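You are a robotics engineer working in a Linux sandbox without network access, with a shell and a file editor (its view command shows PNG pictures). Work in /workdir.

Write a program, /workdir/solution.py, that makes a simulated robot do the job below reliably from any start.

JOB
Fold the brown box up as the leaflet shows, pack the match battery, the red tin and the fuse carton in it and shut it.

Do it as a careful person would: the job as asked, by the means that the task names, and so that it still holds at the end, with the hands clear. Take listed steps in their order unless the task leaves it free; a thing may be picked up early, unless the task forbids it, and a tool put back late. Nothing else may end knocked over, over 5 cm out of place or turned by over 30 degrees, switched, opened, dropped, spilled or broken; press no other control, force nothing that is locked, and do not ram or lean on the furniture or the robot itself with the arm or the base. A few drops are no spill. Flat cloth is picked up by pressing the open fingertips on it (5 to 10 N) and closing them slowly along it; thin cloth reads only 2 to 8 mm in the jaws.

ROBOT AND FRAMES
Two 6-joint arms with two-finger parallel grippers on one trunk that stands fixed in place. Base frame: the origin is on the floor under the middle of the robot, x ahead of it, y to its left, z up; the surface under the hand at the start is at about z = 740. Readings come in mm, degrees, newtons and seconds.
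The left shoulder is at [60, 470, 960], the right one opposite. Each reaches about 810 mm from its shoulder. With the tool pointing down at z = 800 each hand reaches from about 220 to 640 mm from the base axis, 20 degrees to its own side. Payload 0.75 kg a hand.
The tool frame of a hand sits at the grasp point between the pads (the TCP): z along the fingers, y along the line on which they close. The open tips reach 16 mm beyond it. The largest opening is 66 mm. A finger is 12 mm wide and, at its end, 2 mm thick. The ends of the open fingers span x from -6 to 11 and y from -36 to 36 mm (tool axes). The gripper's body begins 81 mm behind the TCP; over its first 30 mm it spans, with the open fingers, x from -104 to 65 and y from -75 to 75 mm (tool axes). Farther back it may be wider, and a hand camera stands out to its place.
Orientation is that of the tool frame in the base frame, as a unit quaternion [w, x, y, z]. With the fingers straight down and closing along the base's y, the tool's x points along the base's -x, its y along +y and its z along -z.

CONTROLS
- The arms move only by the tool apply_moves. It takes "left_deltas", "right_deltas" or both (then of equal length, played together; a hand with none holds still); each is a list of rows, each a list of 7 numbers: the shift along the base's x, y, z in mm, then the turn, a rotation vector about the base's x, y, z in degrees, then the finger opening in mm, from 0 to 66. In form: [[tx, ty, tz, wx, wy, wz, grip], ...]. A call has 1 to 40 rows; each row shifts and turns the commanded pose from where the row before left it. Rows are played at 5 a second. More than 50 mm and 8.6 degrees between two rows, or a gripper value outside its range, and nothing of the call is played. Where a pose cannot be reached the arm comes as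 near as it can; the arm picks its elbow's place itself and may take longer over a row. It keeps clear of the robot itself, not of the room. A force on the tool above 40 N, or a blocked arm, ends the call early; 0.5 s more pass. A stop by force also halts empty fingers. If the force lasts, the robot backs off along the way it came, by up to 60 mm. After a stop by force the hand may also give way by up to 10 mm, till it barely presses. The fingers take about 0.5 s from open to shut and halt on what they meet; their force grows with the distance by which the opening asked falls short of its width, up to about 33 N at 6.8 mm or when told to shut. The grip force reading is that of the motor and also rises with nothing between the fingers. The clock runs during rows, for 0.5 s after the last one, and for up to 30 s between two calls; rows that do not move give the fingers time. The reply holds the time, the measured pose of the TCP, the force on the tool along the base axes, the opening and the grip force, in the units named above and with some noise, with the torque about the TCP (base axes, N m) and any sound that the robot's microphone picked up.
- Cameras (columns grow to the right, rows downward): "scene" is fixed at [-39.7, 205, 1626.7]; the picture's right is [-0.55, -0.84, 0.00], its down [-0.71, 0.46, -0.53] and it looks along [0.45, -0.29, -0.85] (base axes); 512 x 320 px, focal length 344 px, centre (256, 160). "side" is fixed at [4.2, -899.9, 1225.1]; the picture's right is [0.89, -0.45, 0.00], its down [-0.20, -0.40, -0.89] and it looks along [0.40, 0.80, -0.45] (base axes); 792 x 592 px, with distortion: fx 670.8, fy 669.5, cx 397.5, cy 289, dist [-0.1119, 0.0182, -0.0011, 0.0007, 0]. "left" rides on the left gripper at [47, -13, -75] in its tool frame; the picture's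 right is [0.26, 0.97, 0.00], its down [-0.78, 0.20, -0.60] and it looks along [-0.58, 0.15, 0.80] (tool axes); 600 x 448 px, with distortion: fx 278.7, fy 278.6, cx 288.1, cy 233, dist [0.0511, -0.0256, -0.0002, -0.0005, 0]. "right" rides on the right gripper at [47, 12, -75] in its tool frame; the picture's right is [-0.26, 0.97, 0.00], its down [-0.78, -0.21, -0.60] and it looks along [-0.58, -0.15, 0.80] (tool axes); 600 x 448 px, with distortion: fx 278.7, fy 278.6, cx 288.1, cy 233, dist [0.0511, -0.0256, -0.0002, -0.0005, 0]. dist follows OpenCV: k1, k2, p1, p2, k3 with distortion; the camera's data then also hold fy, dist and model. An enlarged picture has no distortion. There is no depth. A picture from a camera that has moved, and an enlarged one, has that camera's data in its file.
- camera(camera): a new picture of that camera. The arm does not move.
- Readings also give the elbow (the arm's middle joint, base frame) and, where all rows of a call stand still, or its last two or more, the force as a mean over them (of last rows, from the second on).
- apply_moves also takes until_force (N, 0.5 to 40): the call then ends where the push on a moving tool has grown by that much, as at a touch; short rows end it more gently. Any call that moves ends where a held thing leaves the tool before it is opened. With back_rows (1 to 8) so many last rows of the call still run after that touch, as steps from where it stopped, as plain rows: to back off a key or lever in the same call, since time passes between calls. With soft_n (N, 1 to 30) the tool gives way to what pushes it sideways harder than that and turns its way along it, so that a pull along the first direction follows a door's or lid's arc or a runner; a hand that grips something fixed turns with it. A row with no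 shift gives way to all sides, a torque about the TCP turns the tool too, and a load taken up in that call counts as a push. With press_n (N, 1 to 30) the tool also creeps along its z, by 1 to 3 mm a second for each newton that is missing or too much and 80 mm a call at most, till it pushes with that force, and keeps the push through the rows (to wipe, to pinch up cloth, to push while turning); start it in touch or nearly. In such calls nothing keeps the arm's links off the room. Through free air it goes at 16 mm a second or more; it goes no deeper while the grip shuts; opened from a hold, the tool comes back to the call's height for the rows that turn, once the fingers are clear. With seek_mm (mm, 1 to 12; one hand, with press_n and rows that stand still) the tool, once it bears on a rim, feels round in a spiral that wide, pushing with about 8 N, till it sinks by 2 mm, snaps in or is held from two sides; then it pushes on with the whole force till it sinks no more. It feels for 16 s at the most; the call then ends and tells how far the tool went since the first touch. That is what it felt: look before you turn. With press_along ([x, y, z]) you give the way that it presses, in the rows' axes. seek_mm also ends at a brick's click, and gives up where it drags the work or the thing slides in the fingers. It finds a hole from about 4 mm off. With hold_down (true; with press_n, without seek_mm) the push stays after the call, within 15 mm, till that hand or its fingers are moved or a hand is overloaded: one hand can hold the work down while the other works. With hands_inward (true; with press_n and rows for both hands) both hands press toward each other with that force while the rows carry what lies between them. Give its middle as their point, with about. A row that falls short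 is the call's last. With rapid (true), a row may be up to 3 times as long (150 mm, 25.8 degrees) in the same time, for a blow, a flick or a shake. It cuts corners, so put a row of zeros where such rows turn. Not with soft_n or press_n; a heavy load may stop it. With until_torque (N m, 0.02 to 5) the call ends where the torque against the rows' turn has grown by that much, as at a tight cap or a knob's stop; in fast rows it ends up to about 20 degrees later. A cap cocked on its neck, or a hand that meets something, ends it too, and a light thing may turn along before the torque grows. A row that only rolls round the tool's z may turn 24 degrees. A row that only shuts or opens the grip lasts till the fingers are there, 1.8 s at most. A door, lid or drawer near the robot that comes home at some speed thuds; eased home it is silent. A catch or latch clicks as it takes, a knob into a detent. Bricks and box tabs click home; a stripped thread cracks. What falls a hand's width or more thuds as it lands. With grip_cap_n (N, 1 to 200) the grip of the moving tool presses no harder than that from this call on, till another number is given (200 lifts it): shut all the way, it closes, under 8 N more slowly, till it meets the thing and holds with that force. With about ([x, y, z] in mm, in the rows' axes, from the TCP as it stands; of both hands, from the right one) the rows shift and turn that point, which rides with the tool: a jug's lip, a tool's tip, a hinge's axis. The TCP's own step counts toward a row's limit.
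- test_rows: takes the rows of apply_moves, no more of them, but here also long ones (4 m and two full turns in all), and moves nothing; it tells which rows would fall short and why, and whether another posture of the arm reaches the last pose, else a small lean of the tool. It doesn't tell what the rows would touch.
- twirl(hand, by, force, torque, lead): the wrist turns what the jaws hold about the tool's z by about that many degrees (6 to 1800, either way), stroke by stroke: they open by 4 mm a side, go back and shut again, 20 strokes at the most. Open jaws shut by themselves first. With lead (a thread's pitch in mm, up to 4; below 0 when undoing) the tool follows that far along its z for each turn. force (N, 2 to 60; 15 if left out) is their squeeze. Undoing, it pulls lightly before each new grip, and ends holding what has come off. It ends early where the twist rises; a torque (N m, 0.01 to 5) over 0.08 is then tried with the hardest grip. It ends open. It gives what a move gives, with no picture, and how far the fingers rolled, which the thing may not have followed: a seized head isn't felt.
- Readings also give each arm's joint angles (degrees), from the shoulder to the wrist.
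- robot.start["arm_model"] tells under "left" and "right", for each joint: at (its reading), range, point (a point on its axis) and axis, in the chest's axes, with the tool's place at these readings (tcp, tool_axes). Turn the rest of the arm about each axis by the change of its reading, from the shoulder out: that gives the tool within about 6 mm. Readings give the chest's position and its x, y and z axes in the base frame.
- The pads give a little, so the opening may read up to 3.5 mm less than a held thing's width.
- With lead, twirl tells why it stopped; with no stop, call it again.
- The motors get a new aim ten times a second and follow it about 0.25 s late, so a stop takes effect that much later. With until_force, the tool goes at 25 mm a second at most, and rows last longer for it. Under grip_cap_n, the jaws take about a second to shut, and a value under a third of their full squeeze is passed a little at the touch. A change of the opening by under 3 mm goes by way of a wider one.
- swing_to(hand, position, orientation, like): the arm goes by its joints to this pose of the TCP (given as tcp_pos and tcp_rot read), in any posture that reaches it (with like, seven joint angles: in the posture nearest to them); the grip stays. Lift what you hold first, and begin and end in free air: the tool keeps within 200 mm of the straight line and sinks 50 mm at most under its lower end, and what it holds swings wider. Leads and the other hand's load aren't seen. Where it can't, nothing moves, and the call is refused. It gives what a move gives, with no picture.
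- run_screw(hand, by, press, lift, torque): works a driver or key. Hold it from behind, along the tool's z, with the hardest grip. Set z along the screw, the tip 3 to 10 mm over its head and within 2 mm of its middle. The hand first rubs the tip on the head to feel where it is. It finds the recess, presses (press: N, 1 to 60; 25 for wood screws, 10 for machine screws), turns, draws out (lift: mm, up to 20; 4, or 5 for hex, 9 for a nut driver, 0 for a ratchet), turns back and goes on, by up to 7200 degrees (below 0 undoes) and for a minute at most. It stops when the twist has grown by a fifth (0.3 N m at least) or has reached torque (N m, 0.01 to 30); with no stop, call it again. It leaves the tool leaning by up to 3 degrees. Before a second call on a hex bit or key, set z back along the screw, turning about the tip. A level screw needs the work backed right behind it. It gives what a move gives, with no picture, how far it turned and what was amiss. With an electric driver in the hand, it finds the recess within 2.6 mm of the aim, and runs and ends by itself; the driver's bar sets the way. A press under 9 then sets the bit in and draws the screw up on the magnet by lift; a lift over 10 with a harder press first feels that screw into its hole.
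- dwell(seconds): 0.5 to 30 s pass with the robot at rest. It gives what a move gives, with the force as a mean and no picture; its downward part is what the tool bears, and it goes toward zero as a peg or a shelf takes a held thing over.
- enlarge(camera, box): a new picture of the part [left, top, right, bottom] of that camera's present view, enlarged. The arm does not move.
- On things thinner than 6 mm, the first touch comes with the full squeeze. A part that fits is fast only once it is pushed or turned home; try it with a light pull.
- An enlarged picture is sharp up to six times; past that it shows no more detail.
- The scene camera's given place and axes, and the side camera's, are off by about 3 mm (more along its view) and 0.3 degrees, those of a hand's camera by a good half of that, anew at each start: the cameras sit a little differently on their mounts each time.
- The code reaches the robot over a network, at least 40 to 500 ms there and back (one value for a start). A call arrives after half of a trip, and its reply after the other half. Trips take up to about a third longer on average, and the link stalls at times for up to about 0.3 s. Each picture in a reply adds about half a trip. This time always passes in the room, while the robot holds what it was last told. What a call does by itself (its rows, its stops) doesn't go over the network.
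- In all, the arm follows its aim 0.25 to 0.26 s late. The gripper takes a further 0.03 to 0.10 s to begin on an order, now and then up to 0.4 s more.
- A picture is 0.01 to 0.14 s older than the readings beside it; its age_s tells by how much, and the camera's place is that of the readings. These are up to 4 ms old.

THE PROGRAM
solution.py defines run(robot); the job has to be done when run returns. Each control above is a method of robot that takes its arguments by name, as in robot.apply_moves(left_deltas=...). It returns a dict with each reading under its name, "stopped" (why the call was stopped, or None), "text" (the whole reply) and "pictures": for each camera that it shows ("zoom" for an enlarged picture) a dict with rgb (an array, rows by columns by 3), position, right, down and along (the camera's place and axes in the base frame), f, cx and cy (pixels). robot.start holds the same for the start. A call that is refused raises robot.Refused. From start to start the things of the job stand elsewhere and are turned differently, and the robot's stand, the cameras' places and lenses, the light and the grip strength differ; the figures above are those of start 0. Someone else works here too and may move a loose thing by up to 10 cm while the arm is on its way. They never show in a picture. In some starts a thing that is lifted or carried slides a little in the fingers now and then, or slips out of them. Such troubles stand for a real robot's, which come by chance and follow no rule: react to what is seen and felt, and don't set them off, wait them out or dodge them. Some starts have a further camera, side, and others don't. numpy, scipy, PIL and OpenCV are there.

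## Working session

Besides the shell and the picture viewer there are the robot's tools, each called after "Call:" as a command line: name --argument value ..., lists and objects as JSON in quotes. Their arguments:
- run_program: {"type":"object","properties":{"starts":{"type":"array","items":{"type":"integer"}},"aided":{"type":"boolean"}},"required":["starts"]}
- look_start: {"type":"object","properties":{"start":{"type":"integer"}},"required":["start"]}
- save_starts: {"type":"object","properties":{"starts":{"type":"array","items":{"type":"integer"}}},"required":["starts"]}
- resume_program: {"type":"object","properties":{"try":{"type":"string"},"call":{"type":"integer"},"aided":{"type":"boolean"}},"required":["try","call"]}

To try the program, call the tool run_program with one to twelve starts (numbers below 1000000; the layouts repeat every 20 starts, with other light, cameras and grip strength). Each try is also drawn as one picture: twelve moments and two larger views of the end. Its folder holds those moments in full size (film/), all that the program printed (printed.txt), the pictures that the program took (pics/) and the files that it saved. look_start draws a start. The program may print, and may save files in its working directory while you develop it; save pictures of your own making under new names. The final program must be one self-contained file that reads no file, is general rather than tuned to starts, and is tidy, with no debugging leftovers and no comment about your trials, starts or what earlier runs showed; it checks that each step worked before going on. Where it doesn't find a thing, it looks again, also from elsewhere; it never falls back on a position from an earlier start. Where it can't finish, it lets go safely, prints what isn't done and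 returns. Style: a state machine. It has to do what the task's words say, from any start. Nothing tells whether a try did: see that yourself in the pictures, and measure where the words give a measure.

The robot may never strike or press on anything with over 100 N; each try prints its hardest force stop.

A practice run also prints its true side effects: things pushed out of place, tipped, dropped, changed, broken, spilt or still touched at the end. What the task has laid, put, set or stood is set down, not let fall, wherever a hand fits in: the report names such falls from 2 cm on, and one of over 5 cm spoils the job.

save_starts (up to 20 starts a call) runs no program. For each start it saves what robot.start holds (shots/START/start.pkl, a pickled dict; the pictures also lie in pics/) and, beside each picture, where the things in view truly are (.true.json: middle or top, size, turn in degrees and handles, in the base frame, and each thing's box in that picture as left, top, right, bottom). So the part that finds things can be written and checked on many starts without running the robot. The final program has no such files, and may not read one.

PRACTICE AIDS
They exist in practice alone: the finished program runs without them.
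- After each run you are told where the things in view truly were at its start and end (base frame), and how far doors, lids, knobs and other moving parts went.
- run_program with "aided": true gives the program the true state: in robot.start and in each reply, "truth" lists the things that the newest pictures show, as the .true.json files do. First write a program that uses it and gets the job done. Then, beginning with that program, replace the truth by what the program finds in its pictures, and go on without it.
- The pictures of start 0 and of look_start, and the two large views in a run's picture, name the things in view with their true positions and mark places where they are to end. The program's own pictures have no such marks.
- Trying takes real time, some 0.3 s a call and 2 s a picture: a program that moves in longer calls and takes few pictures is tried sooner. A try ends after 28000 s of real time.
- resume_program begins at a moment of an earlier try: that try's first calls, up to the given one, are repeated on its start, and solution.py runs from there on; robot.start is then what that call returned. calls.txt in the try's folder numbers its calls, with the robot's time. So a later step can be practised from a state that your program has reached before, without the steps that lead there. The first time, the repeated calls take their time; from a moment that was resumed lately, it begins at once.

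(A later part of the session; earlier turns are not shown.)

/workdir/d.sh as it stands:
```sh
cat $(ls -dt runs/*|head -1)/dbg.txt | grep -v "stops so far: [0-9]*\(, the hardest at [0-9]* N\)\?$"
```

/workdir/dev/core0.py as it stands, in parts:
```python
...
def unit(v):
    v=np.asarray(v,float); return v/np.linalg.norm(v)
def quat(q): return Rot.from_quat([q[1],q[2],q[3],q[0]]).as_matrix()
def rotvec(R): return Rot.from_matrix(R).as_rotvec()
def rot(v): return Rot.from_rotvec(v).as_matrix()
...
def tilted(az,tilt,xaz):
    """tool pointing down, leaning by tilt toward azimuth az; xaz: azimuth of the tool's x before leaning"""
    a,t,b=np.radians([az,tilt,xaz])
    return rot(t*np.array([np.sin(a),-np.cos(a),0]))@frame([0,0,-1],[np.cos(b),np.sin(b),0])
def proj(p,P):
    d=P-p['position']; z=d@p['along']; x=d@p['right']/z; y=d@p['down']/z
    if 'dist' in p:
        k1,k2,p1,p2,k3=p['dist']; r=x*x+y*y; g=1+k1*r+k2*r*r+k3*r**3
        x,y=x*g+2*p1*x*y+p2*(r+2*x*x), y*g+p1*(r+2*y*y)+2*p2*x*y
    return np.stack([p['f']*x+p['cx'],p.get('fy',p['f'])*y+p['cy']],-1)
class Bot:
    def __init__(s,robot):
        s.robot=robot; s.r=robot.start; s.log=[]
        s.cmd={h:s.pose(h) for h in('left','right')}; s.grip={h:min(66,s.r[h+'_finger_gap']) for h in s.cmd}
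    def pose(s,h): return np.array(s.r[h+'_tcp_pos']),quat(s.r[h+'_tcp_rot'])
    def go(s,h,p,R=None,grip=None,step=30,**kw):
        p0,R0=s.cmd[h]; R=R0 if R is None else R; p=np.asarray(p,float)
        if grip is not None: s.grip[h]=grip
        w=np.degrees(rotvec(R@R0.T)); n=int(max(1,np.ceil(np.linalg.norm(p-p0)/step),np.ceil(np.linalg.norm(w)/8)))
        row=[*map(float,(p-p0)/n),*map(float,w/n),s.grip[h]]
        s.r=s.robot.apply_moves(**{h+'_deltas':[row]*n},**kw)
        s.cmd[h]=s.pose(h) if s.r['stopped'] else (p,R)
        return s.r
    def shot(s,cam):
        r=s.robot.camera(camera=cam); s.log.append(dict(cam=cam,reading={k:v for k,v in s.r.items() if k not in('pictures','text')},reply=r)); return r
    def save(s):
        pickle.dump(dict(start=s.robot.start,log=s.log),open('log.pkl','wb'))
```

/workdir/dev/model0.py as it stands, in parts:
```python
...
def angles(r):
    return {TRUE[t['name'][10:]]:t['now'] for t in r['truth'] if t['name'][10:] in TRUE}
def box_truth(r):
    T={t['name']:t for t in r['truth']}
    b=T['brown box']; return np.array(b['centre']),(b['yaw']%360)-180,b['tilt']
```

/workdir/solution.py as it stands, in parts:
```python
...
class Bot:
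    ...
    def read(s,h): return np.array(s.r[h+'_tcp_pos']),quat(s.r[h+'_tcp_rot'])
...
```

```bash
cd /workdir; cat dev/e6.py; echo ------; cat dev/e8.py; echo -----; cat dev/e9.py; echo ----; cat dev/e10.py; ls start0 start0/pics; cat start0/pics/000_scene.true.json | head -c 5000
```

```text
def run(robot):
    b=X(robot,15); W=b.W; DN=[0,0,-1]
    R=b.Rb@edge_tool((1,0,0),18,35); F=b.finger(R,(1,0,0),30)+[6,0,0]
    b.go('right',W(160,-40,120),R,30,pt=F); b.go('right',W(170,0,30),pt=F)
    b.go('left',W(0,60,130),b.Rb@tilted(-90,4,130),66); b.go('left',W(0,0,100),b.Rb@tilted(-90,4,90)); b.fine('left',W(0,0,10))
    b.raw('left',[0,0,0],10,press_n=20,press_along=DN,hold_down=True); b.rep('L hold','left'); b.sync()
    b.fine('right',W(160,0,6),pt=F)
    if b.r['stopped']: return
    b.go('right',W(160,0,-3),pt=F); b.rep('down',pt=F)
    b.go('right',W(145,0,-3),pt=F); b.rep('seat',pt=F)
    b.raw('right',[0,0,0],8,press_n=16,press_along=b.D(-1,0,-.25)); b.rep('push',pt=F)
    b.zoom(W(100,0,40),w=110)
    for i in range(12):
        t=np.radians(angles(b.r)['side+']+3); c,s=np.cos(t),np.sin(t)
        b.raw('right',b.D(-5*s,0,5*c),4,press_n=16,press_along=b.D(-c,0,-s)); b.rep('lift',pt=F)
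        if angles(b.r)['side+']>40 or b.B(b.at('right',F))[0]<130: break
    b.zoom(W(100,0,40),w=110)
    b.raw('right',b.D(25,0,15),3); b.rep('off',pt=F)
    b.zoom(W(100,0,40),w=110)
------
def run(robot):
    b=X(robot,15); W=b.W; DN=[0,0,-1]
    b.go('left',[300,400,1000],tilted(0,0,180)); drag(b,'right',(330,-170),-6,(20,0))
    def RR(t): return b.Rb@tilted(0,t,-90)
    R=RR(-3); V=0
    def tips():
        g=b.r['right_finger_gap']; return b.B(b.at('right',b.finger(R,(-1,0,0),g))),b.B(b.at('right',b.finger(R,(1,0,0),g)))
    FI=b.finger(R,(-1,0,0)); FO=b.finger(R,(1,0,0))
    def rep(t):
        b.sync(); i,o=tips(); a=angles(b.r); z=b.Rb.T@b.pose('right')[1][:,2]
        b.say(b.n,b.r['clock'],t,'in %.1f %.1f %.2f'%tuple(i),'out %.1f %.1f %.2f'%tuple(o),'phi %.1f'%np.degrees(np.arctan2(z[0],-z[2])),'F',b.Rb.T@b.force('right'),'Tv %.2f'%(b.Rb.T@b.r['right_torque'])[1],'g',b.r['right_finger_gap'],b.r['right_gripper_force'],' '.join(f'{k}:{v}' for k,v in a.items() if abs(v)>.5),b.c[:2],box_truth(b.r)[2]); return i[2]-o[2]
    def roll(a,n=2,f=25,sh=0,**kw):
        g=b.r['right_finger_gap']; ab=b.pose('right')[1]@b.finger(R,(-1,0,0),g)
        b.raw('right',b.D(-sh,0,0),n,w=b.D(0,-a,0),about=[float(x) for x in ab],press_n=f,press_along=DN,**kw)
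    b.go('right',W(158,V,60),R,66,pt=FO); b.fine('right',W(156,V,6),pt=FO)
    b.go('right',W(156,V,-1.5),pt=FO); rep('down')
    roll(0,10,23); rep('press')
    for i in range(12):
        sh=(b.Rb.T@b.r['right_torque'])[1]/b.force('right')[2]/.033
        if 0<sh<.8: break
        roll(.5 if sh<0 else -.35,2,23); rep('level %.2f'%sh)
    b.raw('right',[0,0,0],2,grip=0,grip_cap_n=13,press_n=26,press_along=DN); rep('close')
    roll(4,5,26,4); rep('roll')
    for i in range(8):
        roll(5.5,5,26,3); rep('roll')
        if b.r['right_finger_gap']<35: return
    b.raw('right',[0,0,0],40,press_n=20,press_along=DN); rep('held')
    b.raw('right',b.D(10,0,12),3,grip=66,grip_cap_n=200); rep('open')
    b.raw('right',b.D(0,0,12),2); b.path('right',[(W(115,V,70),RR(20))]); rep('up')
    def on(t,s): t=np.radians(t); return W(101.5+s*np.cos(t),V,1.5+s*np.sin(t))
    for top,hold in((70,0),(90,0),(90,20),(110,0),(130,0),(145,0),(145,20)):
        th=angles(b.r)['side+']; p=min(0,th-50)
        b.go('right',on(th,38)+[0,0,40],RR(p),50); b.fine('right',on(th,32)+[0,0,0]); rep('straddle')
        b.path('right',[(on(70+p,24),None,28),(on(90+p,16),None,0),(on(90+p,14),None,0),(on(90+p,14),None,0)]); rep('pinch')
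        b.path('right',[(on(t,11),RR(t-90),0) for t in np.linspace(90+p,top,8)]); rep('bend')
        if hold: b.r=robot.dwell(seconds=hold); rep('held')
        else: b.zoom(W(110,V,40),w=80)
        b.path('right',[(on(top,20),None,10),(on((top+90)/2,25),RR((top-90)/2),25),(W(118,V,30),RR(0),50),(W(125,V,40),RR(0),66),(W(125,V,70),RR(0),66)]); rep('rest')
        b.r=robot.dwell(seconds=5); rep('rest5')
-----
def run(robot):
    b=X(robot,15); W=b.W; DN=[0,0,-1]
    def RR(t): return b.Rb@tilted(0,t,-90)
    R=RR(-3); V=0
    def tips():
        g=b.r['right_finger_gap']; return b.B(b.at('right',b.finger(R,(-1,0,0),g))),b.B(b.at('right',b.finger(R,(1,0,0),g)))
    FI=b.finger(R,(-1,0,0)); FO=b.finger(R,(1,0,0))
    def rep(t):
        b.sync(); i,o=tips(); a=angles(b.r); z=b.Rb.T@b.pose('right')[1][:,2]
        b.say(b.n,b.r['clock'],t,'in %.1f %.1f %.2f'%tuple(i),'out %.1f %.1f %.2f'%tuple(o),'phi %.1f'%np.degrees(np.arctan2(z[0],-z[2])),'F',b.Rb.T@b.force('right'),'Tv %.2f'%(b.Rb.T@b.r['right_torque'])[1],'g',b.r['right_finger_gap'],b.r['right_gripper_force'],' '.join(f'{k}:{v}' for k,v in a.items() if abs(v)>.5),b.c[:2],box_truth(b.r)[2]); return i[2]-o[2]
    def roll(a,n=2,f=25,sh=0,**kw):
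        g=b.r['right_finger_gap']; ab=b.pose('right')[1]@b.finger(R,(-1,0,0),g)
        b.raw('right',b.D(-sh,0,0),n,w=b.D(0,-a,0),about=[float(x) for x in ab],press_n=f,press_along=DN,**kw)
    b.grip['right']=0; b.raw('right',[0,0,0],40,press_n=20,press_along=DN); rep('held')
    b.raw('right',b.D(6,0,14),3,grip=66,grip_cap_n=200); rep('open')
    b.raw('right',b.D(0,0,12),2); b.path('right',[(W(115,V,70),RR(20))]); rep('up')
    def on(t,s): t=np.radians(t); return W(101.5+s*np.cos(t),V,1.5+s*np.sin(t))
    for top,hold in((70,0),(90,0),(90,20),(110,0),(130,0),(145,0),(145,20)):
        th=angles(b.r)['side+']; p=min(0,th-50)
        b.go('right',W(150,V,65),RR(p),44); b.fine('right',W(146,V,14) if th<35 else on(th,36)+b.D(4,0,-4)); rep('straddle')
        b.path('right',[(on(th,36)+b.D(0,0,0),None,36),(on(70+p,24),None,24),(on(90+p,16),None,0),(on(90+p,14),None,0),(on(90+p,14),None,0)]); rep('pinch')
        b.path('right',[(on(t,11),RR(t-90),0) for t in np.linspace(90+p,top,8)]); rep('bend')
        if hold: b.r=robot.dwell(seconds=hold); rep('held')
        else: b.zoom(W(110,V,40),w=80)
        b.path('right',[(on(top,20),None,10),(on((top+90)/2,25),RR((top-90)/2),25),(W(118,V,30),RR(0),50),(W(125,V,40),RR(0),66),(W(125,V,70),RR(0),66)]); rep('rest')
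        b.r=robot.dwell(seconds=5); rep('rest5')
----
def run(robot):
    b=X(robot,15); log=[]
    b.go('left',[300,400,1000],tilted(0,0,180))
    h='right'; A=b.arm[h]
    for k,(p,R) in enumerate([([480,-330,738],tilted(0,0,180)),([560,-260,738],tilted(20,30,230)),([470,-420,738],tilted(90,35,150))]):
        p=np.array(p,float); b.go(h,p+[0,0,80],R,0); b.fine(h,p+[0,0,12]); cum=np.zeros(3); c0=A.fk(b.qc[h])
        def mv(d,tag):
            nonlocal cum
            cum=cum+d; b.call(right_deltas=[[*map(float,np.array(d)/2),0,0,0,0]]*2+[[0]*7]*2)
            log.append((k,tag,A.ik(c0[0]+cum,c0[1],b.q(h)),A.ik(*b.read(h),b.q(h)),b.q(h),b.r[h+'_force'],b.r[h+'_torque'],b.r['stopped']))
        for d in([0,0,3],[0,0,-3],[4,4,0],[-8,-8,0],[4,4,0],[0,0,-6]): mv(d,'free')
        for i in range(12):
            mv([0,0,-3],'press')
            if b.force(h)[2]>20: break
        for ax in(0,1):
            for s in(1,1,-1,-1,-1,-1,1,1): mv(np.eye(3)[ax]*5*s,'lat')
        for i in range(5): mv([0,0,5],'rel')
        b.raw(h,[0,0,50],3)
    pickle.dump(log,open('id.pkl','wb'))
start0:
pics

start0/pics:
000_left.json
000_left.png
000_right.json
000_right.png
000_scene.json
000_scene.png
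000_side.json
000_side.pngcat: start0/pics/000_scene.true.json: No such file or directory
```

View /workdir/my/leaf.png

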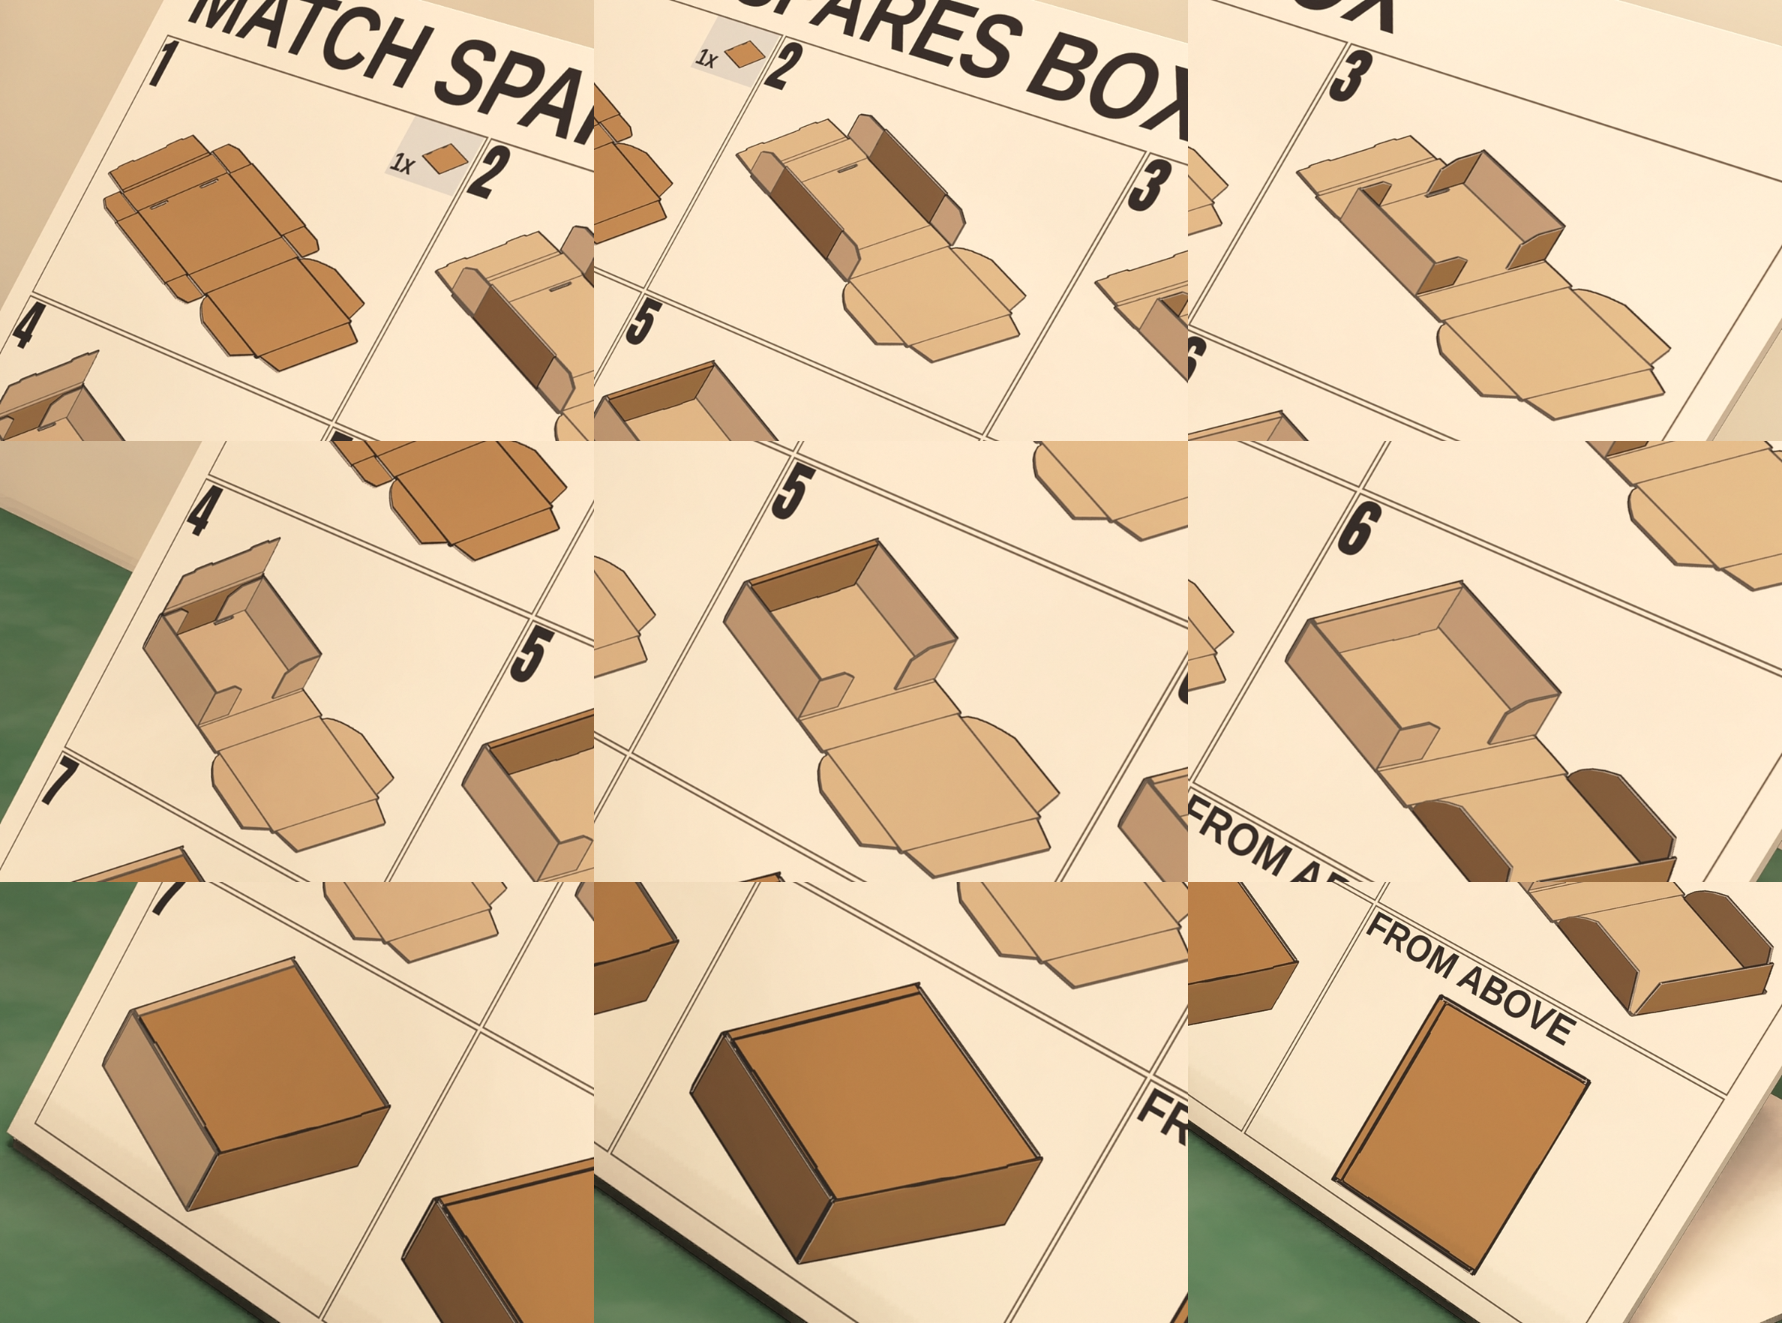

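View /workdir/start0/pics/000_side.png

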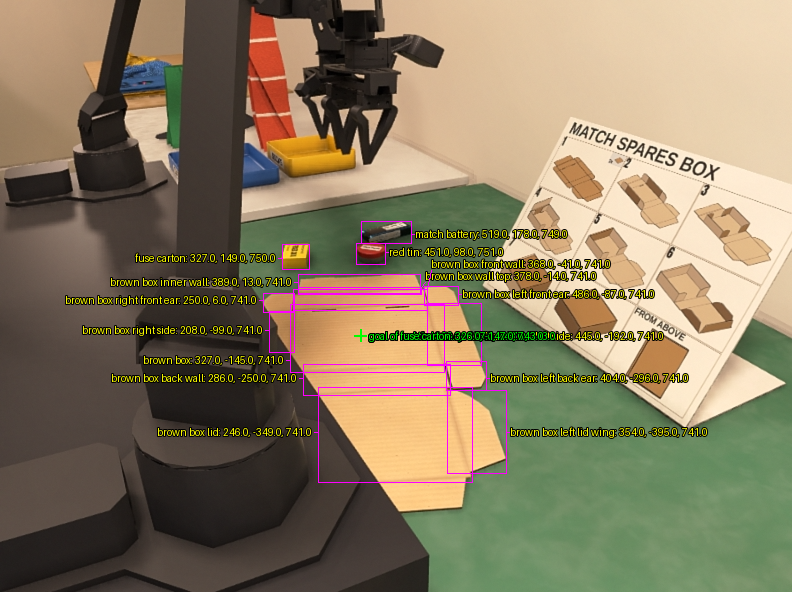

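```bash
cd /workdir; cat > dev/arm1.py <<'EOF'
JOINTS=[0,1,3,4,5,6]
def Rz(a): c,s=np.cos(a),np.sin(a); return np.array([[c,-s,0],[s,c,0],[0,0,1]])
def Ry(a): c,s=np.cos(a),np.sin(a); return np.array([[c,0,s],[0,1,0],[-s,0,c]])
RANGE=np.array([[-175,175],[-104,70],[2,178],[-175,175],[-105,126],[-175,175.]])
SLACK=np.array([.15,.65,.42,.2,.3,.22])
STIFF=np.array([90,330,300,35,150,10.])
TIP=np.array([2.5,0,16.])
Z=np.array([0,0,1.])
class Arm:
    def __init__(s,name):
        s.name=name; s.sg=1 if name=='right' else -1; s.sh=np.array([60,-470.*s.sg,960]); s.off=np.zeros(6)
    def chain(s,q):
        a=np.radians(q); R1=Rz(s.sg*a[0]); e=s.sh+R1@Ry(a[1])@[59.55,0,300]; R3=R1@Ry(a[1]+a[2]); w=e+R3[:,2]*300
        R4=R3@Rz(s.sg*a[3]); R=R4@Ry(a[4])@Rz(s.sg*a[5])
        return w+200*R[:,2],R,np.array([s.sh,s.sh,e,w,w,w]),np.array([s.sg*Z,R1[:,1],R1[:,1],s.sg*R3[:,2],R4[:,1],s.sg*R[:,2]])
    def fk(s,q): return s.chain(q)[:2]
    def give(s,q,P,F,T=np.zeros(3)):
        _,_,o,ax=s.chain(q); return np.degrees((ax*(np.cross((P-o)/1000,F)+T)).sum(1)/STIFF)
    def ik(s,p,R,near=None):
        d=p-200*R[:,2]-s.sh; a1=np.arctan2(d[1],d[0]); r=np.hypot(d[0],d[1]); D=np.linalg.norm(d); U=np.hypot(59.55,300); k=np.arctan2(59.55,300)
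        c=(D*D-U*U-300**2)/(2*U*300)
        if c>1: return None
        b=np.arccos(max(c,-1)); a2=np.arctan2(r,d[2])-np.arctan2(300*np.sin(b),U+300*np.cos(b))-k; a3=b+k
        M=(Rz(a1)@Ry(a2+a3)).T@R
        a5=np.arccos(np.clip(M[2,2],-1,1)); a4=np.arctan2(M[1,2],M[0,2]); a6=np.arctan2(M[2,1],-M[2,0])
        q=np.degrees([s.sg*a1,a2,a3,s.sg*a4,a5,s.sg*a6])
        if near is not None:
            q2=q*[1,1,1,1,-1,1]+[0,0,0,180,0,180]
            for x in(q,q2): x[[3,5]]=near[[3,5]]+(x[[3,5]]-near[[3,5]]+180)%360-180
            if abs(q2-near).sum()<abs(q-near).sum(): q=q2
        return q
class Way:
    """a goal: tool point pt at p, orientation R, opening grip, pushing with F (N) at the tool point fpt and twisting with T (N m)"""
    def __init__(s,p=None,R=None,grip=None,F=(0,0,0),T=(0,0,0),pt=TIP,fpt=None,n=1):
        s.p,s.R,s.grip,s.F,s.T,s.pt,s.n=p,R,grip,np.array(F,float),np.array(T,float),np.array(pt,float),n; s.fpt=s.pt if fpt is None else np.array(fpt,float)
class Hand(Arm):
    def __init__(s,bot,name):
        Arm.__init__(s,name); s.bot=bot; s.grip=min(66,s.gap); s.qc=s.q; s.ff=np.zeros(6); s.lead=np.zeros(6); s.run=np.zeros(6); s.qa=s.q; s.loaded=False
    gap=property(lambda s:s.bot.r[s.name+'_finger_gap'])
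    squeeze=property(lambda s:s.bot.r[s.name+'_gripper_force'])
    force=property(lambda s:np.array(s.bot.r[s.name+'_force']))
    torque=property(lambda s:np.array(s.bot.r[s.name+'_torque']))
    @property
    def q(s):
        r=s.bot.r; q=np.array(r[s.name+'_joint angles'])[JOINTS]; return q
    def pose(s):
        r=s.bot.r; q=s.q; p0,R0=s.fk(q); p1,R1=s.fk(q+s.off); return np.array(r[s.name+'_tcp_pos'])+p1-p0,R1@R0.T@quat(r[s.name+'_tcp_rot'])
    def at(s,pt=TIP): p,R=s.pose(); return p+R@pt
    def rows(s,ways,step=30,dstep=6):
        rows=[]; cp,cR=s.fk(s.qc); s.run=np.zeros(6)
        for w in ways:
            p0,R0=s.fk(s.qa+s.off); p0=p0+R0@w.pt; p=p0 if w.p is None else np.asarray(w.p,float); R=R0 if w.R is None else w.R
            g0=s.grip; g1=g0 if w.grip is None else w.grip
            v=rotvec(R@R0.T); n=int(max(w.n,np.ceil(np.linalg.norm(p-p0)/step),np.ceil(np.degrees(np.linalg.norm(v))/dstep))); ff0=s.ff
            for i in range(1,n+1):
                Ri=rot(v*i/n)@R0; pi=p0+(p-p0)*i/n-Ri@w.pt; q=s.ik(pi,Ri,s.qa+s.off)
                assert q is not None,('reach',s.name,pi)
                ff=ff0+(s.give(q,pi+Ri@w.fpt,w.F,w.T)-ff0)*i/n; q=q-s.off
                if np.any(q<RANGE[:,0]) or np.any(q>RANGE[:,1]): s.bot.say('RANGE',s.name,q)
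                d=q+ff-s.qa-s.ff; s.run=np.where(s.run*d<0,d,s.run+d); s.lead=np.clip(s.lead+8*d,-SLACK,SLACK); s.qa,s.ff=q,ff; s.qc=q+ff+s.lead
                np_,nR=s.fk(s.qc); dp=np_-cp; dw=np.degrees(rotvec(nR@cR.T)); k=int(max(1,np.ceil(np.linalg.norm(dp)/49),np.ceil(np.linalg.norm(dw)/8.5)))
                rows+=[[*map(float,dp/k),*map(float,dw/k),float(g1)]]*k; cp,cR=np_,nR
            s.grip=g1
        return rows
    def resync(s,stopped):
        q=s.ik(*s.pose(),s.q+s.off); q=s.q if q is None else q-s.off
        if stopped: s.lead=np.zeros(6)
        else: s.lead=np.where(abs(s.run)>3*SLACK,SLACK*np.sign(s.run),np.clip(s.qc-q,-SLACK,SLACK))
        s.qa=q; s.ff=np.zeros(6); s.qc=q+s.lead
    def go(s,*ways,free=True,step=30,dstep=6,**kw):
        s.bot.play({s:s.rows(ways,step,dstep)},**kw)
        if s.bot.r['stopped'] or free: s.resync(s.bot.r['stopped'])
        return s.bot.r
    def push(s,*ways,**kw): return s.go(*ways,free=False,**kw)
    def fine(s,p,R=None,grip=None,pt=TIP,tol=1.2):
        R=s.fk(s.qa+s.off)[1] if R is None else R
        for i in range(4):
            s.go(Way(p,R,grip,pt=pt)); e=s.at(pt)-p
            if np.linalg.norm(e)<tol: break
        s.bot.say('     fine',i+1,e)
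class Bot:
    def __init__(s,robot,offs=None):
        s.robot=robot; s.r=robot.start; s.log=[]; s.out=open('dbg.txt','w'); s.n=0
        s.L,s.R=Hand(s,'left'),Hand(s,'right')
        for h in(s.L,s.R):
            if offs: h.off=np.array(offs[h.name])
            h.resync(True)
    def say(s,*a): print(*a,file=s.out,flush=True)
    def play(s,rows,**kw):
        n=max(map(len,rows.values()))
        rows={h:r+[[0.]*6+[r[-1][6]]]*(n-len(r)) for h,r in rows.items()}
        for i in range(0,n,40):
            s.call(**{h.name+'_deltas':r[i:i+40] for h,r in rows.items()},**kw)
            if s.r['stopped']: break
    def call(s,**kw):
        s.r=s.robot.apply_moves(**kw); s.n+=1
        extra=[l for l in s.r['text'].split('\n') if not l.startswith(('left_','right_','chest','clock','left joints','right joints'))]
        if extra: s.say('   >>',' | '.join(extra))
    def shot(s,cam):
        r=s.robot.camera(camera=cam); s.n+=1; s.log.append(dict(cam=cam,reading={k:v for k,v in s.r.items() if k not in('pictures','text')},reply=r)); return r
    def zoom(s,P,cam='side',w=110):
        x,y=proj(PICS[cam],np.asarray(P,float)); s.n+=1
        return s.robot.enlarge(camera=cam,box=[int(x-w),int(y-w*.75),int(x+w),int(y+w*.75)])
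    def save(s): pickle.dump(dict(start=s.robot.start,log=s.log),open('log.pkl','wb'))
EOF
cat > dev/exp1.py <<'EOF'
ALLOFFS={15:dict(right=[-0.1,0.26,0.07,0.8,-0.28,-4.22],left=[-0.98,-0.03,-0.54,1.35,2.42,2.3]),18:dict(right=[2.33,-0.4,1.36,-3.08,-4.39,1.56],left=[0.64,0.54,-0.61,-2.61,0.58,-1.19])}
class X(Bot):
    def __init__(s,robot,start):
        global PICS
        PICS=pickle.load(open(f'/workdir/shots/{start}/start.pkl','rb'))['pictures']
        Bot.__init__(s,robot,ALLOFFS[start]); s.z0=738.1; s.sync()
    def sync(s):
        s.c,yaw,_=box_truth(s.r); s.c[2]=s.z0; s.Rb=Rz(np.radians(yaw))
    def W(s,u,v,w): return s.c+s.Rb@[u,v,w]
    def B(s,P): return s.Rb.T@(P-s.c)
    def D(s,*d): return s.Rb@np.array(d,float)
    def state(s):
        t=box_truth(s.r); return ' '.join(f'{k}:{v}' for k,v in angles(s.r).items() if abs(v)>.5)+f' | {t[0]} {t[1]:.1f} {t[2]}'
    def rep(s,tag,h,pt=TIP):
        s.say(s.n,s.r['clock'],tag,s.B(h.at(pt)),'F',s.Rb.T@h.force,'gap',h.gap,h.squeeze,s.state())
def drag(b,h,to,yaw,at=(0,0),lean=(0,0,180)):
    b.sync(); R=b.Rb@tilted(*lean); h.go(Way(b.W(*at,60),R,66)); h.fine(b.W(*at,8)); F=-10*Z
    h.push(Way(b.W(*at,3)),Way(F=F,n=2)); Rn=Rz(np.radians(yaw)); p=np.r_[to,b.z0]+Rn@[*at,3]; d=unit(p-b.W(*at,3))
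    h.push(Way(p,Rn@tilted(*lean),F=F+3*d),Way(F=F),step=12,dstep=3); h.go(Way(),Way(p+50*Z)); b.sync(); b.rep('dragged',h)
EOF
cat > mk.sh <<'EOF'
cat dev/core0.py dev/model0.py dev/arm1.py dev/exp1.py dev/$1.py > solution.py
EOF
python3 - <<'EOF'
import re
s=open('/workdir/dev/core0.py').read()
s=s[:s.index('class Bot')]
open('/workdir/dev/core0.py','w').write(s)
EOF
cat > dev/e11.py <<'EOF'
def run(robot):
    b=X(robot,15); h=b.R
    b.L.go(Way([300,400,1000],tilted(0,0,180))); drag(b,h,(340,-170),-6,(20,0))
    V=0; H=101.5
    def RR(t): return b.Rb@tilted(0,t,-90)
    sg=np.sign(RR(0)[:,1]@b.D(1,0,0))
    def FO(g): return np.array([2.5,sg*g/2,16])
    def FI(g): return np.array([2.5,-sg*g/2,16])
    def rep(t):
        c,Rb=b.c,b.Rb; b.sync(); g=h.gap; i,o=b.B(h.at(FI(g))),b.B(h.at(FO(g))); z=b.Rb.T@h.pose()[1][:,2]
        b.say(b.n,b.r['clock'],t,'in %.1f %.1f %.1f'%tuple(i),'out %.1f %.1f %.1f'%tuple(o),'phi %.1f'%np.degrees(np.arctan2(z[0],-z[2])),'F',b.Rb.T@h.force,'Tv %.2f'%(b.Rb.T@h.torque)[1],'g',g,h.squeeze,b.state()); b.c,b.Rb=c,Rb
    for k,(cap,P,top) in enumerate([(15,22,36),(12,18,48),(200,12,48),(200,8,48),(200,8,52)]):
        b.sync(); th=angles(b.r)['side+']; W=b.W
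        uo=156 if k==0 else min(156,H+50*np.cos(np.radians(th))+15); g=66 if k<2 else min(66,uo-H+8)
        h.go(Way(W(uo,V,75),RR(-2.6),g,pt=FO(g))); h.fine(W(uo,V,6),RR(-2.6),pt=FO(g)); rep('above')
        h.push(Way(W(uo,V,0 if k<2 else 1),pt=FO(g)),Way(F=-P*Z,fpt=TIP if k==0 else FI(g),n=3)); rep('press')
        h.push(Way(grip=0,F=-P*Z,fpt=TIP if k==0 else FI(g),n=2),grip_cap_n=cap); rep('close')
        g=h.gap; p=h.at(FI(g)); p[2]=b.z0+3
        for t in np.linspace(0,top,5)[1:]:
            g=h.gap
            h.push(Way(p,RR(t),F=-P*Z,T=b.D(0,-min(.7,.016*t),0),pt=FI(g)),dstep=1.5); rep('roll')
        b.zoom(W(110,V,40),w=80)
        g=h.gap; back=top-30
        h.push(Way(p,RR(back),F=-5*Z,pt=FI(g)),dstep=4); rep('back')
        h.push(Way(p+3*Z,RR(back),grip=min(66,g+20),pt=FI(min(66,g+20))),grip_cap_n=200); rep('open')
        h.go(Way(h.at()+25*Z,RR(back/2)),Way(h.at()+70*Z,RR(0))); rep('rest')
EOF
sh mk.sh e11
```

```text
(no output)
```

Call:
run_program --starts '[15]' --aided true

```text
start 15: the program ran to its end; ended at 137 s after 82 calls; force stops 0; side effects: none; picture: runs/026_start15/film.png
truly, at the start (base frame, mm): brown box middle [316.0, -6.0, 741.0], turned 174.0 degrees; match battery middle [346.0, 224.0, 749.0], turned -81.0 degrees; brown box inside top [316.0, -8.0, 743.0], turned 174.0 degrees; red tin middle [516.0, 372.0, 751.0], turned 127.0 degrees; fuse carton middle [517.0, 255.0, 750.0], turned 170.0 degrees; brown box right side middle [189.0, 7.0, 741.0], turned to 0.0 degrees (shut 90.0, open 0.0); brown box front wall middle [327.0, 106.0, 741.0], turned to -0.0 degrees (shut 90.0, open 0.0); brown box back wall middle [304.0, -118.0, 741.0], turned to -0.0 degrees (shut 90.0, open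 0.0); brown box wall top middle [330.0, 134.0, 741.0], turned to -0.0 degrees (shut 90.0, open 0.0); brown box right front ear middle [201.0, 119.0, 741.0], turned to -0.0 degrees (shut 90.0, open 0.0); brown box right back ear middle [178.0, -104.0, 741.0], turned to 0.0 degrees (shut 90.0, open 0.0); brown box left side middle [442.0, -19.0, 741.0], turned to 0.0 degrees (shut 90.0, open 0.0); brown box inner wall middle [333.0, 163.0, 741.0], turned to -0.0 degrees (shut 90.0, open 0.0); brown box left front ear middle [453.0, 93.0, 741.0], turned to -0.0 degrees (shut 90.0, open 0.0); brown box left back ear middle [431.0, -130.0, 741.0], turned to 0.0 degrees (shut 90.0, open 0.0); brown box lid middle [294.0, -224.0, 741.0], turned to 0.0 degrees (shut 90.0, open 0.0)
truly, at the end (base frame, mm): brown box middle [249.0, -141.0, 742.0], turned 173.0 degrees; match battery middle [346.0, 224.0, 749.0], turned -81.0 degrees; brown box inside top [248.0, -142.0, 743.0], turned 173.0 degrees; red tin middle [516.0, 372.0, 751.0], turned 127.0 degrees; fuse carton middle [517.0, 255.0, 750.0], turned 170.0 degrees; brown box left side middle [375.0, -157.0, 742.0], turned to -0.0 degrees (shut 90.0, open 0.0); brown box left front ear middle [389.0, -45.0, 742.0], turned to 1.0 degrees (shut 90.0, open 0.0); brown box left back ear middle [360.0, -268.0, 742.0], turned to 0.8 degrees (shut 90.0, open 0.0); brown box front wall middle [263.0, -29.0, 742.0], turned to 0.2 degrees (shut 90.0, open 0.0); brown box back wall middle [234.0, -252.0, 742.0], turned to -0.0 degrees (shut 90.0, open 0.0); brown box wall top middle [267.0, -1.0, 742.0], turned to -0.0 degrees (shut 90.0, open 0.0); brown box left lid wing middle [336.0, -376.0, 742.0], turned to 0.4 degrees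 (shut 90.0, open 0.0); brown box inner wall middle [270.0, 28.0, 742.0], turned to -0.1 degrees (shut 90.0, open 0.0); brown box lid middle [220.0, -358.0, 742.0], turned to 0.0 degrees (shut 90.0, open 0.0); brown box right side middle [122.0, -124.0, 742.0], turned to 0.2 degrees (shut 90.0, open 0.0); brown box right front ear middle [137.0, -13.0, 742.0], turned to 0.2 degrees (shut 90.0, open 0.0)
truly, parts that move: brown box right side turns from 90 (shut) to 0 (open) degrees: 0 at the start, 0 to 0.2 on the way, 0.2 at the end; brown box front wall turns from 90 (shut) to 0 (open) degrees: -0 at the start, -0 to 0.5 on the way, 0.2 at the end; brown box back wall turns from 90 (shut) to 0 (open) degrees: -0 at the start, -0 to 0.1 on the way, -0 at the end; brown box wall top turns from 90 (shut) to 0 (open) degrees: -0 at the start, -0.1 to -0 on the way, -0 at the end; brown box right front ear turns from 90 (shut) to 0 (open) degrees: -0 at the start, -0 to 0.3 on the way, 0.2 at the end; brown box right back ear turns from 90 (shut) to 0 (open) degrees: 0 at the start, 0 to 0.4 on the way, 0.2 at the end; brown box left side turns from 90 (shut) to 0 (open) degrees: 0 at the start, -0.1 to 11.6 on the way, -0 at the end; brown box inner wall turns from 90 (shut) to 0 (open) degrees: -0 at the start, -0.1 to -0 on the way, -0.1 at the end
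```

```bash
cd /workdir; sh d.sh
```

```text
     fine 4 [0.9 1.3 1.7]
9 12.9 dragged [ 28.8 -27.1  54.3] F [-0.6 -0.4 -5.2] gap 65.8 0.0  | [ 334. -138.  741.] -10.0 0
     fine 4 [ 0.2  0.6 -1.9]
14 20.3 above in 90.2 0.8 7.0 out 155.9 0.7 4.1 phi -2.4 F [ 6.6  7.8 -2.2] Tv 0.11 g 65.8 0.1  | [ 334. -138.  741.] -10.0 0
15 21.8 press in 91.0 -1.1 2.6 out 156.7 -1.2 -0.1 phi -2.4 F [-0.2  1.  22.7] Tv 0.77 g 65.8 0.1  | [ 334. -138.  741.] -10.0 0
16 27.6 close in 90.7 -1.3 2.6 out 150.5 -1.3 -0.2 phi -2.7 F [ 0.7  0.9 25.2] Tv 0.93 g 59.8 15.8  | [ 335. -138.  741.] -10.0 0
17 29.8 roll in 102.8 -1.7 3.2 out 150.0 -1.5 10.8 phi 9.2 F [7.2 7.7 9.3] Tv 0.48 g 47.9 14.8 side+:11.6 | [ 330. -138.  741.] -10.0 0
18 32.0 roll in 102.1 -0.9 3.1 out 111.5 -0.7 6.1 phi 17.4 F [1.3 4.9 4.3] Tv 0.03 g 9.8 0.2  | [ 336. -140.  741.] -11.0 0
19 34.0 roll in 104.3 -3.8 3.3 out 104.3 -3.8 3.3 phi 26.4 F [6.7 6.6 5.5] Tv -0.07 g 0.0 24.0  | [ 331. -142.  741.] -11.0 0
20 36.0 roll in 104.1 -3.5 3.1 out 104.1 -3.5 3.1 phi 36.0 F [ 6.6  4.4 14.3] Tv -0.11 g 0.0 23.3  | [ 330. -142.  741.] -11.0 0
22 38.5 back in 104.4 -2.3 3.1 out 104.4 -2.3 3.1 phi 6.1 F [-5.  -6.9  3.3] Tv -0.08 g 0.0 23.8  | [ 324. -139.  741.] -10.0 0
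23 39.8 open in 109.5 -1.0 10.3 out 129.5 -1.3 12.5 phi 6.2 F [-5.  -6.3  1.7] Tv -0.14 g 20.1 0.1  | [ 319. -138.  741.] -9.0 0
24 41.0 rest in 112.5 0.4 80.8 out 132.6 0.1 80.8 phi 0.1 F [ 0.7  1.9 -4.3] Tv -0.14 g 20.1 0.1  | [ 319. -138.  741.] -9.0 0
     fine 4 [ 0.1  1.2 -2.1]
29 46.1 above in 89.9 1.1 6.9 out 156.1 1.2 3.9 phi -2.5 F [ 5.5  5.1 -2.4] Tv 0.07 g 66.3 0.1  | [ 319. -138.  741.] -9.0 0
30 47.7 press in 90.1 -0.1 2.5 out 156.1 0.1 0.3 phi -2.0 F [-0.7  2.4 19.4] Tv 0.64 g 66.1 1.1  | [ 319. -138.  741.] -9.0 0
31 53.5 close in 90.3 -0.0 2.6 out 150.3 0.3 0.2 phi -2.2 F [-0.2  3.6 20.6] Tv 0.86 g 60.0 10.3  | [ 319. -138.  741.] -9.0 0
32 56.2 roll in 90.3 1.2 3.1 out 139.3 2.4 13.4 phi 11.9 F [1.9 5.  9.5] Tv 0.37 g 50.1 0.0  | [ 321. -138.  741.] -10.0 0
33 58.9 roll in 94.8 -0.5 5.0 out 99.3 -0.3 6.9 phi 23.4 F [2.1 2.7 0. ] Tv 0.03 g 4.9 0.0  | [ 330. -140.  742.] -11.0 0
34 61.4 roll in 96.2 -5.2 3.3 out 96.2 -5.2 3.3 phi 36.2 F [ 5.7  3.7 11.9] Tv -0.01 g 0.0 25.7  | [ 323. -141.  741.] -11.0 0
35 63.8 roll in 92.9 -4.6 3.3 out 92.9 -4.6 3.3 phi 48.2 F [ 4.5  2.6 11.4] Tv -0.01 g 0.0 25.7  | [ 323. -141.  741.] -11.0 0
37 66.2 back in 88.1 -1.7 3.4 out 88.1 -1.7 3.4 phi 18.3 F [-2.4 -3.8  0. ] Tv -0.06 g 0.0 26.2  | [ 323. -140.  741.] -10.0 0
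38 67.6 open in 92.0 4.6 11.4 out 110.6 5.1 17.8 phi 18.7 F [-1.1 -0.7 -0.9] Tv -0.01 g 19.7 0.1  | [ 320. -139.  741.] -10.0 0
39 69.0 rest in 94.4 4.6 85.1 out 114.1 5.1 85.2 phi 0.3 F [ 0.   1.1 -4.4] Tv -0.10 g 19.7 0.0  | [ 320. -139.  741.] -10.0 0
     fine 2 [-0.   0.5  0. ]
42 72.5 above in 93.3 -0.0 9.0 out 156.1 0.5 6.0 phi -2.8 F [-5.1 -6.8  2.1] Tv -0.06 g 62.8 0.2  | [ 320. -139.  741.] -10.0 0
43 74.0 press in 94.5 -0.2 2.5 out 157.2 0.8 -0.1 phi -2.4 F [ 2.8  3.7 14.3] Tv 0.54 g 62.8 0.0  | [ 320. -139.  741.] -10.0 0
44 75.5 close in 150.5 -1.1 2.7 out 150.5 -1.1 2.7 phi -2.2 F [-0.7 -1.5 13.5] Tv -0.10 g 0.0 24.5 bear+:1.8 fear+:1.2 | [ 298. -139.  742.] -9.0 0
45 78.1 roll in 150.1 -1.0 2.7 out 150.1 -1.0 2.7 phi 12.1 F [3.9 5.4 5.5] Tv 0.06 g 0.0 23.9 bear+:1.6 fear+:1.2 | [ 298. -139.  742.] -9.0 0
46 80.5 roll in 149.6 -1.0 3.0 out 149.6 -1.0 3.0 phi 23.8 F [3.8 4.3 3.2] Tv -0.01 g 0.0 24.3 bear+:1.4 fear+:1.2 | [ 298. -139.  742.] -9.0 0
47 83.0 roll in 149.0 -1.0 3.3 out 149.0 -1.0 3.3 phi 36.0 F [2.7 2.6 8.2] Tv 0.04 g 0.0 24.8 bear+:1.4 fear+:1.2 | [ 298. -139.  741.] -9.0 0
48 85.4 roll in 149.6 -1.6 3.3 out 149.6 -1.6 3.3 phi 47.9 F [0.2 2.7 8.5] Tv 0.08 g 0.0 24.4 bear+:1.4 fear+:1.2 | [ 297. -139.  742.] -9.0 0
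50 87.8 back in 148.4 -1.8 3.2 out 148.4 -1.8 3.2 phi 17.7 F [-5.  -5.9  5.5] Tv -0.05 g 0.0 23.6 bear+:1.4 fear+:1.2 | [ 298. -139.  742.] -9.0 0
51 89.2 open in 152.8 0.9 8.7 out 171.9 0.8 14.9 phi 18.0 F [-1.6 -0.9 -3.5] Tv -0.08 g 20.1 0.0 fear+:1.2 bear+:1.3 | [ 294. -138.  742.] -9.0 0
52 90.6 rest in 151.1 2.7 78.4 out 171.2 2.4 78.4 phi -0.1 F [ 0.9  0.7 -3.9] Tv -0.10 g 20.1 0.1 fear+:1.2 bear+:1.3 | [ 294. -138.  742.] -9.0 0
     fine 4 [-0.3  0.9 -0.3]
57 95.8 above in 93.3 0.3 8.7 out 155.4 0.8 5.7 phi -2.8 F [-1.2 -1.6 -0.9] Tv -0.18 g 62.1 0.0 fear+:1.2 bear+:1.3 | [ 294. -138.  742.] -9.0 0
58 97.3 press in 93.0 -0.2 2.7 out 155.4 0.3 -0.3 phi -2.7 F [-3.  -1.  13.4] Tv 0.40 g 62.4 0.2 fear+:1.2 bear+:1.3 | [ 294. -138.  741.] -9.0 0
59 98.7 close in 149.4 -2.3 2.8 out 149.4 -2.3 2.8 phi -2.0 F [ 1.8  0.9 12.6] Tv 0.02 g 0.0 26.2 bear+:0.8 fear+:0.9 | [ 275. -138.  741.] -8.0 0
60 101.3 roll in 149.1 -2.3 2.9 out 149.1 -2.3 2.9 phi 11.6 F [2.8 4.6 4.8] Tv 0.09 g 0.0 26.0 bear+:0.8 fear+:0.9 | [ 275. -138.  741.] -8.0 0
61 104.0 roll in 149.0 -2.3 3.4 out 149.0 -2.3 3.4 phi 23.8 F [3.  4.6 0.6] Tv 0.01 g 0.0 25.9 bear+:0.8 fear+:0.9 | [ 275. -138.  741.] -8.0 0
62 106.4 roll in 148.7 -1.7 3.0 out 148.7 -1.7 3.0 phi 36.0 F [-2.6 -0.5 10.3] Tv 0.05 g 0.0 25.8 bear+:0.8 fear+:0.8 | [ 275. -139.  742.] -8.0 0
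63 108.8 roll in 149.2 -1.2 3.3 out 149.2 -1.2 3.3 phi 48.2 F [-0.5  2.1  7.9] Tv 0.08 g 0.0 26.1 fear+:0.8 bear+:0.8 | [ 276. -139.  742.] -8.0 0
65 111.3 back in 149.8 -1.9 3.1 out 149.8 -1.9 3.1 phi 18.0 F [-3.5 -5.3  7.1] Tv -0.07 g 0.0 25.4 bear+:0.8 fear+:0.8 | [ 275. -139.  742.] -8.0 0
66 112.6 open in 153.9 0.4 8.0 out 172.9 0.2 14.3 phi 18.2 F [-1.5 -1.4 -2.3] Tv -0.01 g 20.0 0.2 fear+:0.8 bear+:0.8 | [ 272. -138.  742.] -8.0 0
67 114.0 rest in 153.8 0.0 78.4 out 173.8 -0.2 78.4 phi 0.0 F [-0.2  0.1 -3.8] Tv -0.09 g 20.0 0.0 fear+:0.8 bear+:0.8 | [ 272. -138.  742.] -8.0 0
     fine 4 [1.7 2.8 0.2]
72 118.9 above in 94.9 2.8 8.6 out 157.3 3.0 6.2 phi -2.2 F [ 4.8  5.5 -2.3] Tv 0.11 g 62.4 0.1 fear+:0.8 bear+:0.8 | [ 272. -138.  742.] -8.0 0
73 120.3 press in 92.2 -0.5 3.0 out 154.7 0.0 0.7 phi -2.1 F [ 2.8  4.1 13.9] Tv 0.66 g 62.5 0.9 fear+:0.8 bear+:0.8 | [ 272. -138.  741.] -8.0 0
74 121.8 close in 147.9 -0.9 2.9 out 147.9 -0.9 2.9 phi -1.4 F [ 2.2 -0.1 14.8] Tv 0.01 g 0.0 22.4 fear+:1.1 bear+:0.8 | [ 253. -141.  741.] -7.0 0
75 124.6 roll in 147.7 -0.6 3.0 out 147.7 -0.6 3.0 phi 12.9 F [5.1 6.8 1.5] Tv -0.00 g 0.0 22.7 fear+:1.1 bear+:0.7 | [ 253. -141.  742.] -7.0 0
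76 127.0 roll in 147.5 -1.3 3.5 out 147.5 -1.3 3.5 phi 25.9 F [0.7 3.3 6.5] Tv -0.05 g 0.0 22.7 fear+:1.1 bear+:0.7 | [ 252. -141.  741.] -7.0 0
77 129.5 roll in 147.3 -1.2 3.2 out 147.3 -1.2 3.2 phi 38.9 F [-0.3  1.   8.5] Tv 0.05 g 0.0 22.5 fear+:1.1 bear+:0.7 | [ 252. -141.  741.] -7.0 0
78 131.9 roll in 147.8 -0.2 8.6 out 147.8 -0.2 8.6 phi 52.5 F [-3.8 -4.5 21.9] Tv 2.37 g 0.0 22.5 fear+:1.1 bear+:0.7 | [ 252. -141.  741.] -7.0 0
80 134.3 back in 149.6 -1.3 3.4 out 149.6 -1.3 3.4 phi 22.3 F [-0.4 -1.1  0.4] Tv -0.06 g 0.0 22.8 fear+:1.1 bear+:0.7 | [ 252. -141.  742.] -7.0 0
81 135.7 open in 151.4 -1.4 6.0 out 170.2 -1.6 13.6 phi 22.0 F [-1.2 -1.9 -3.3] Tv -0.06 g 20.3 0.1 fear+:1.0 bear+:0.8 | [ 249. -141.  742.] -7.0 0
82 137.1 rest in 149.9 -0.1 77.4 out 170.2 -0.4 77.5 phi 0.0 F [-0.1  0.8 -4.3] Tv -0.12 g 20.3 0.1 fear+:1.0 bear+:0.8 | [ 249. -141.  742.] -7.0 0
```

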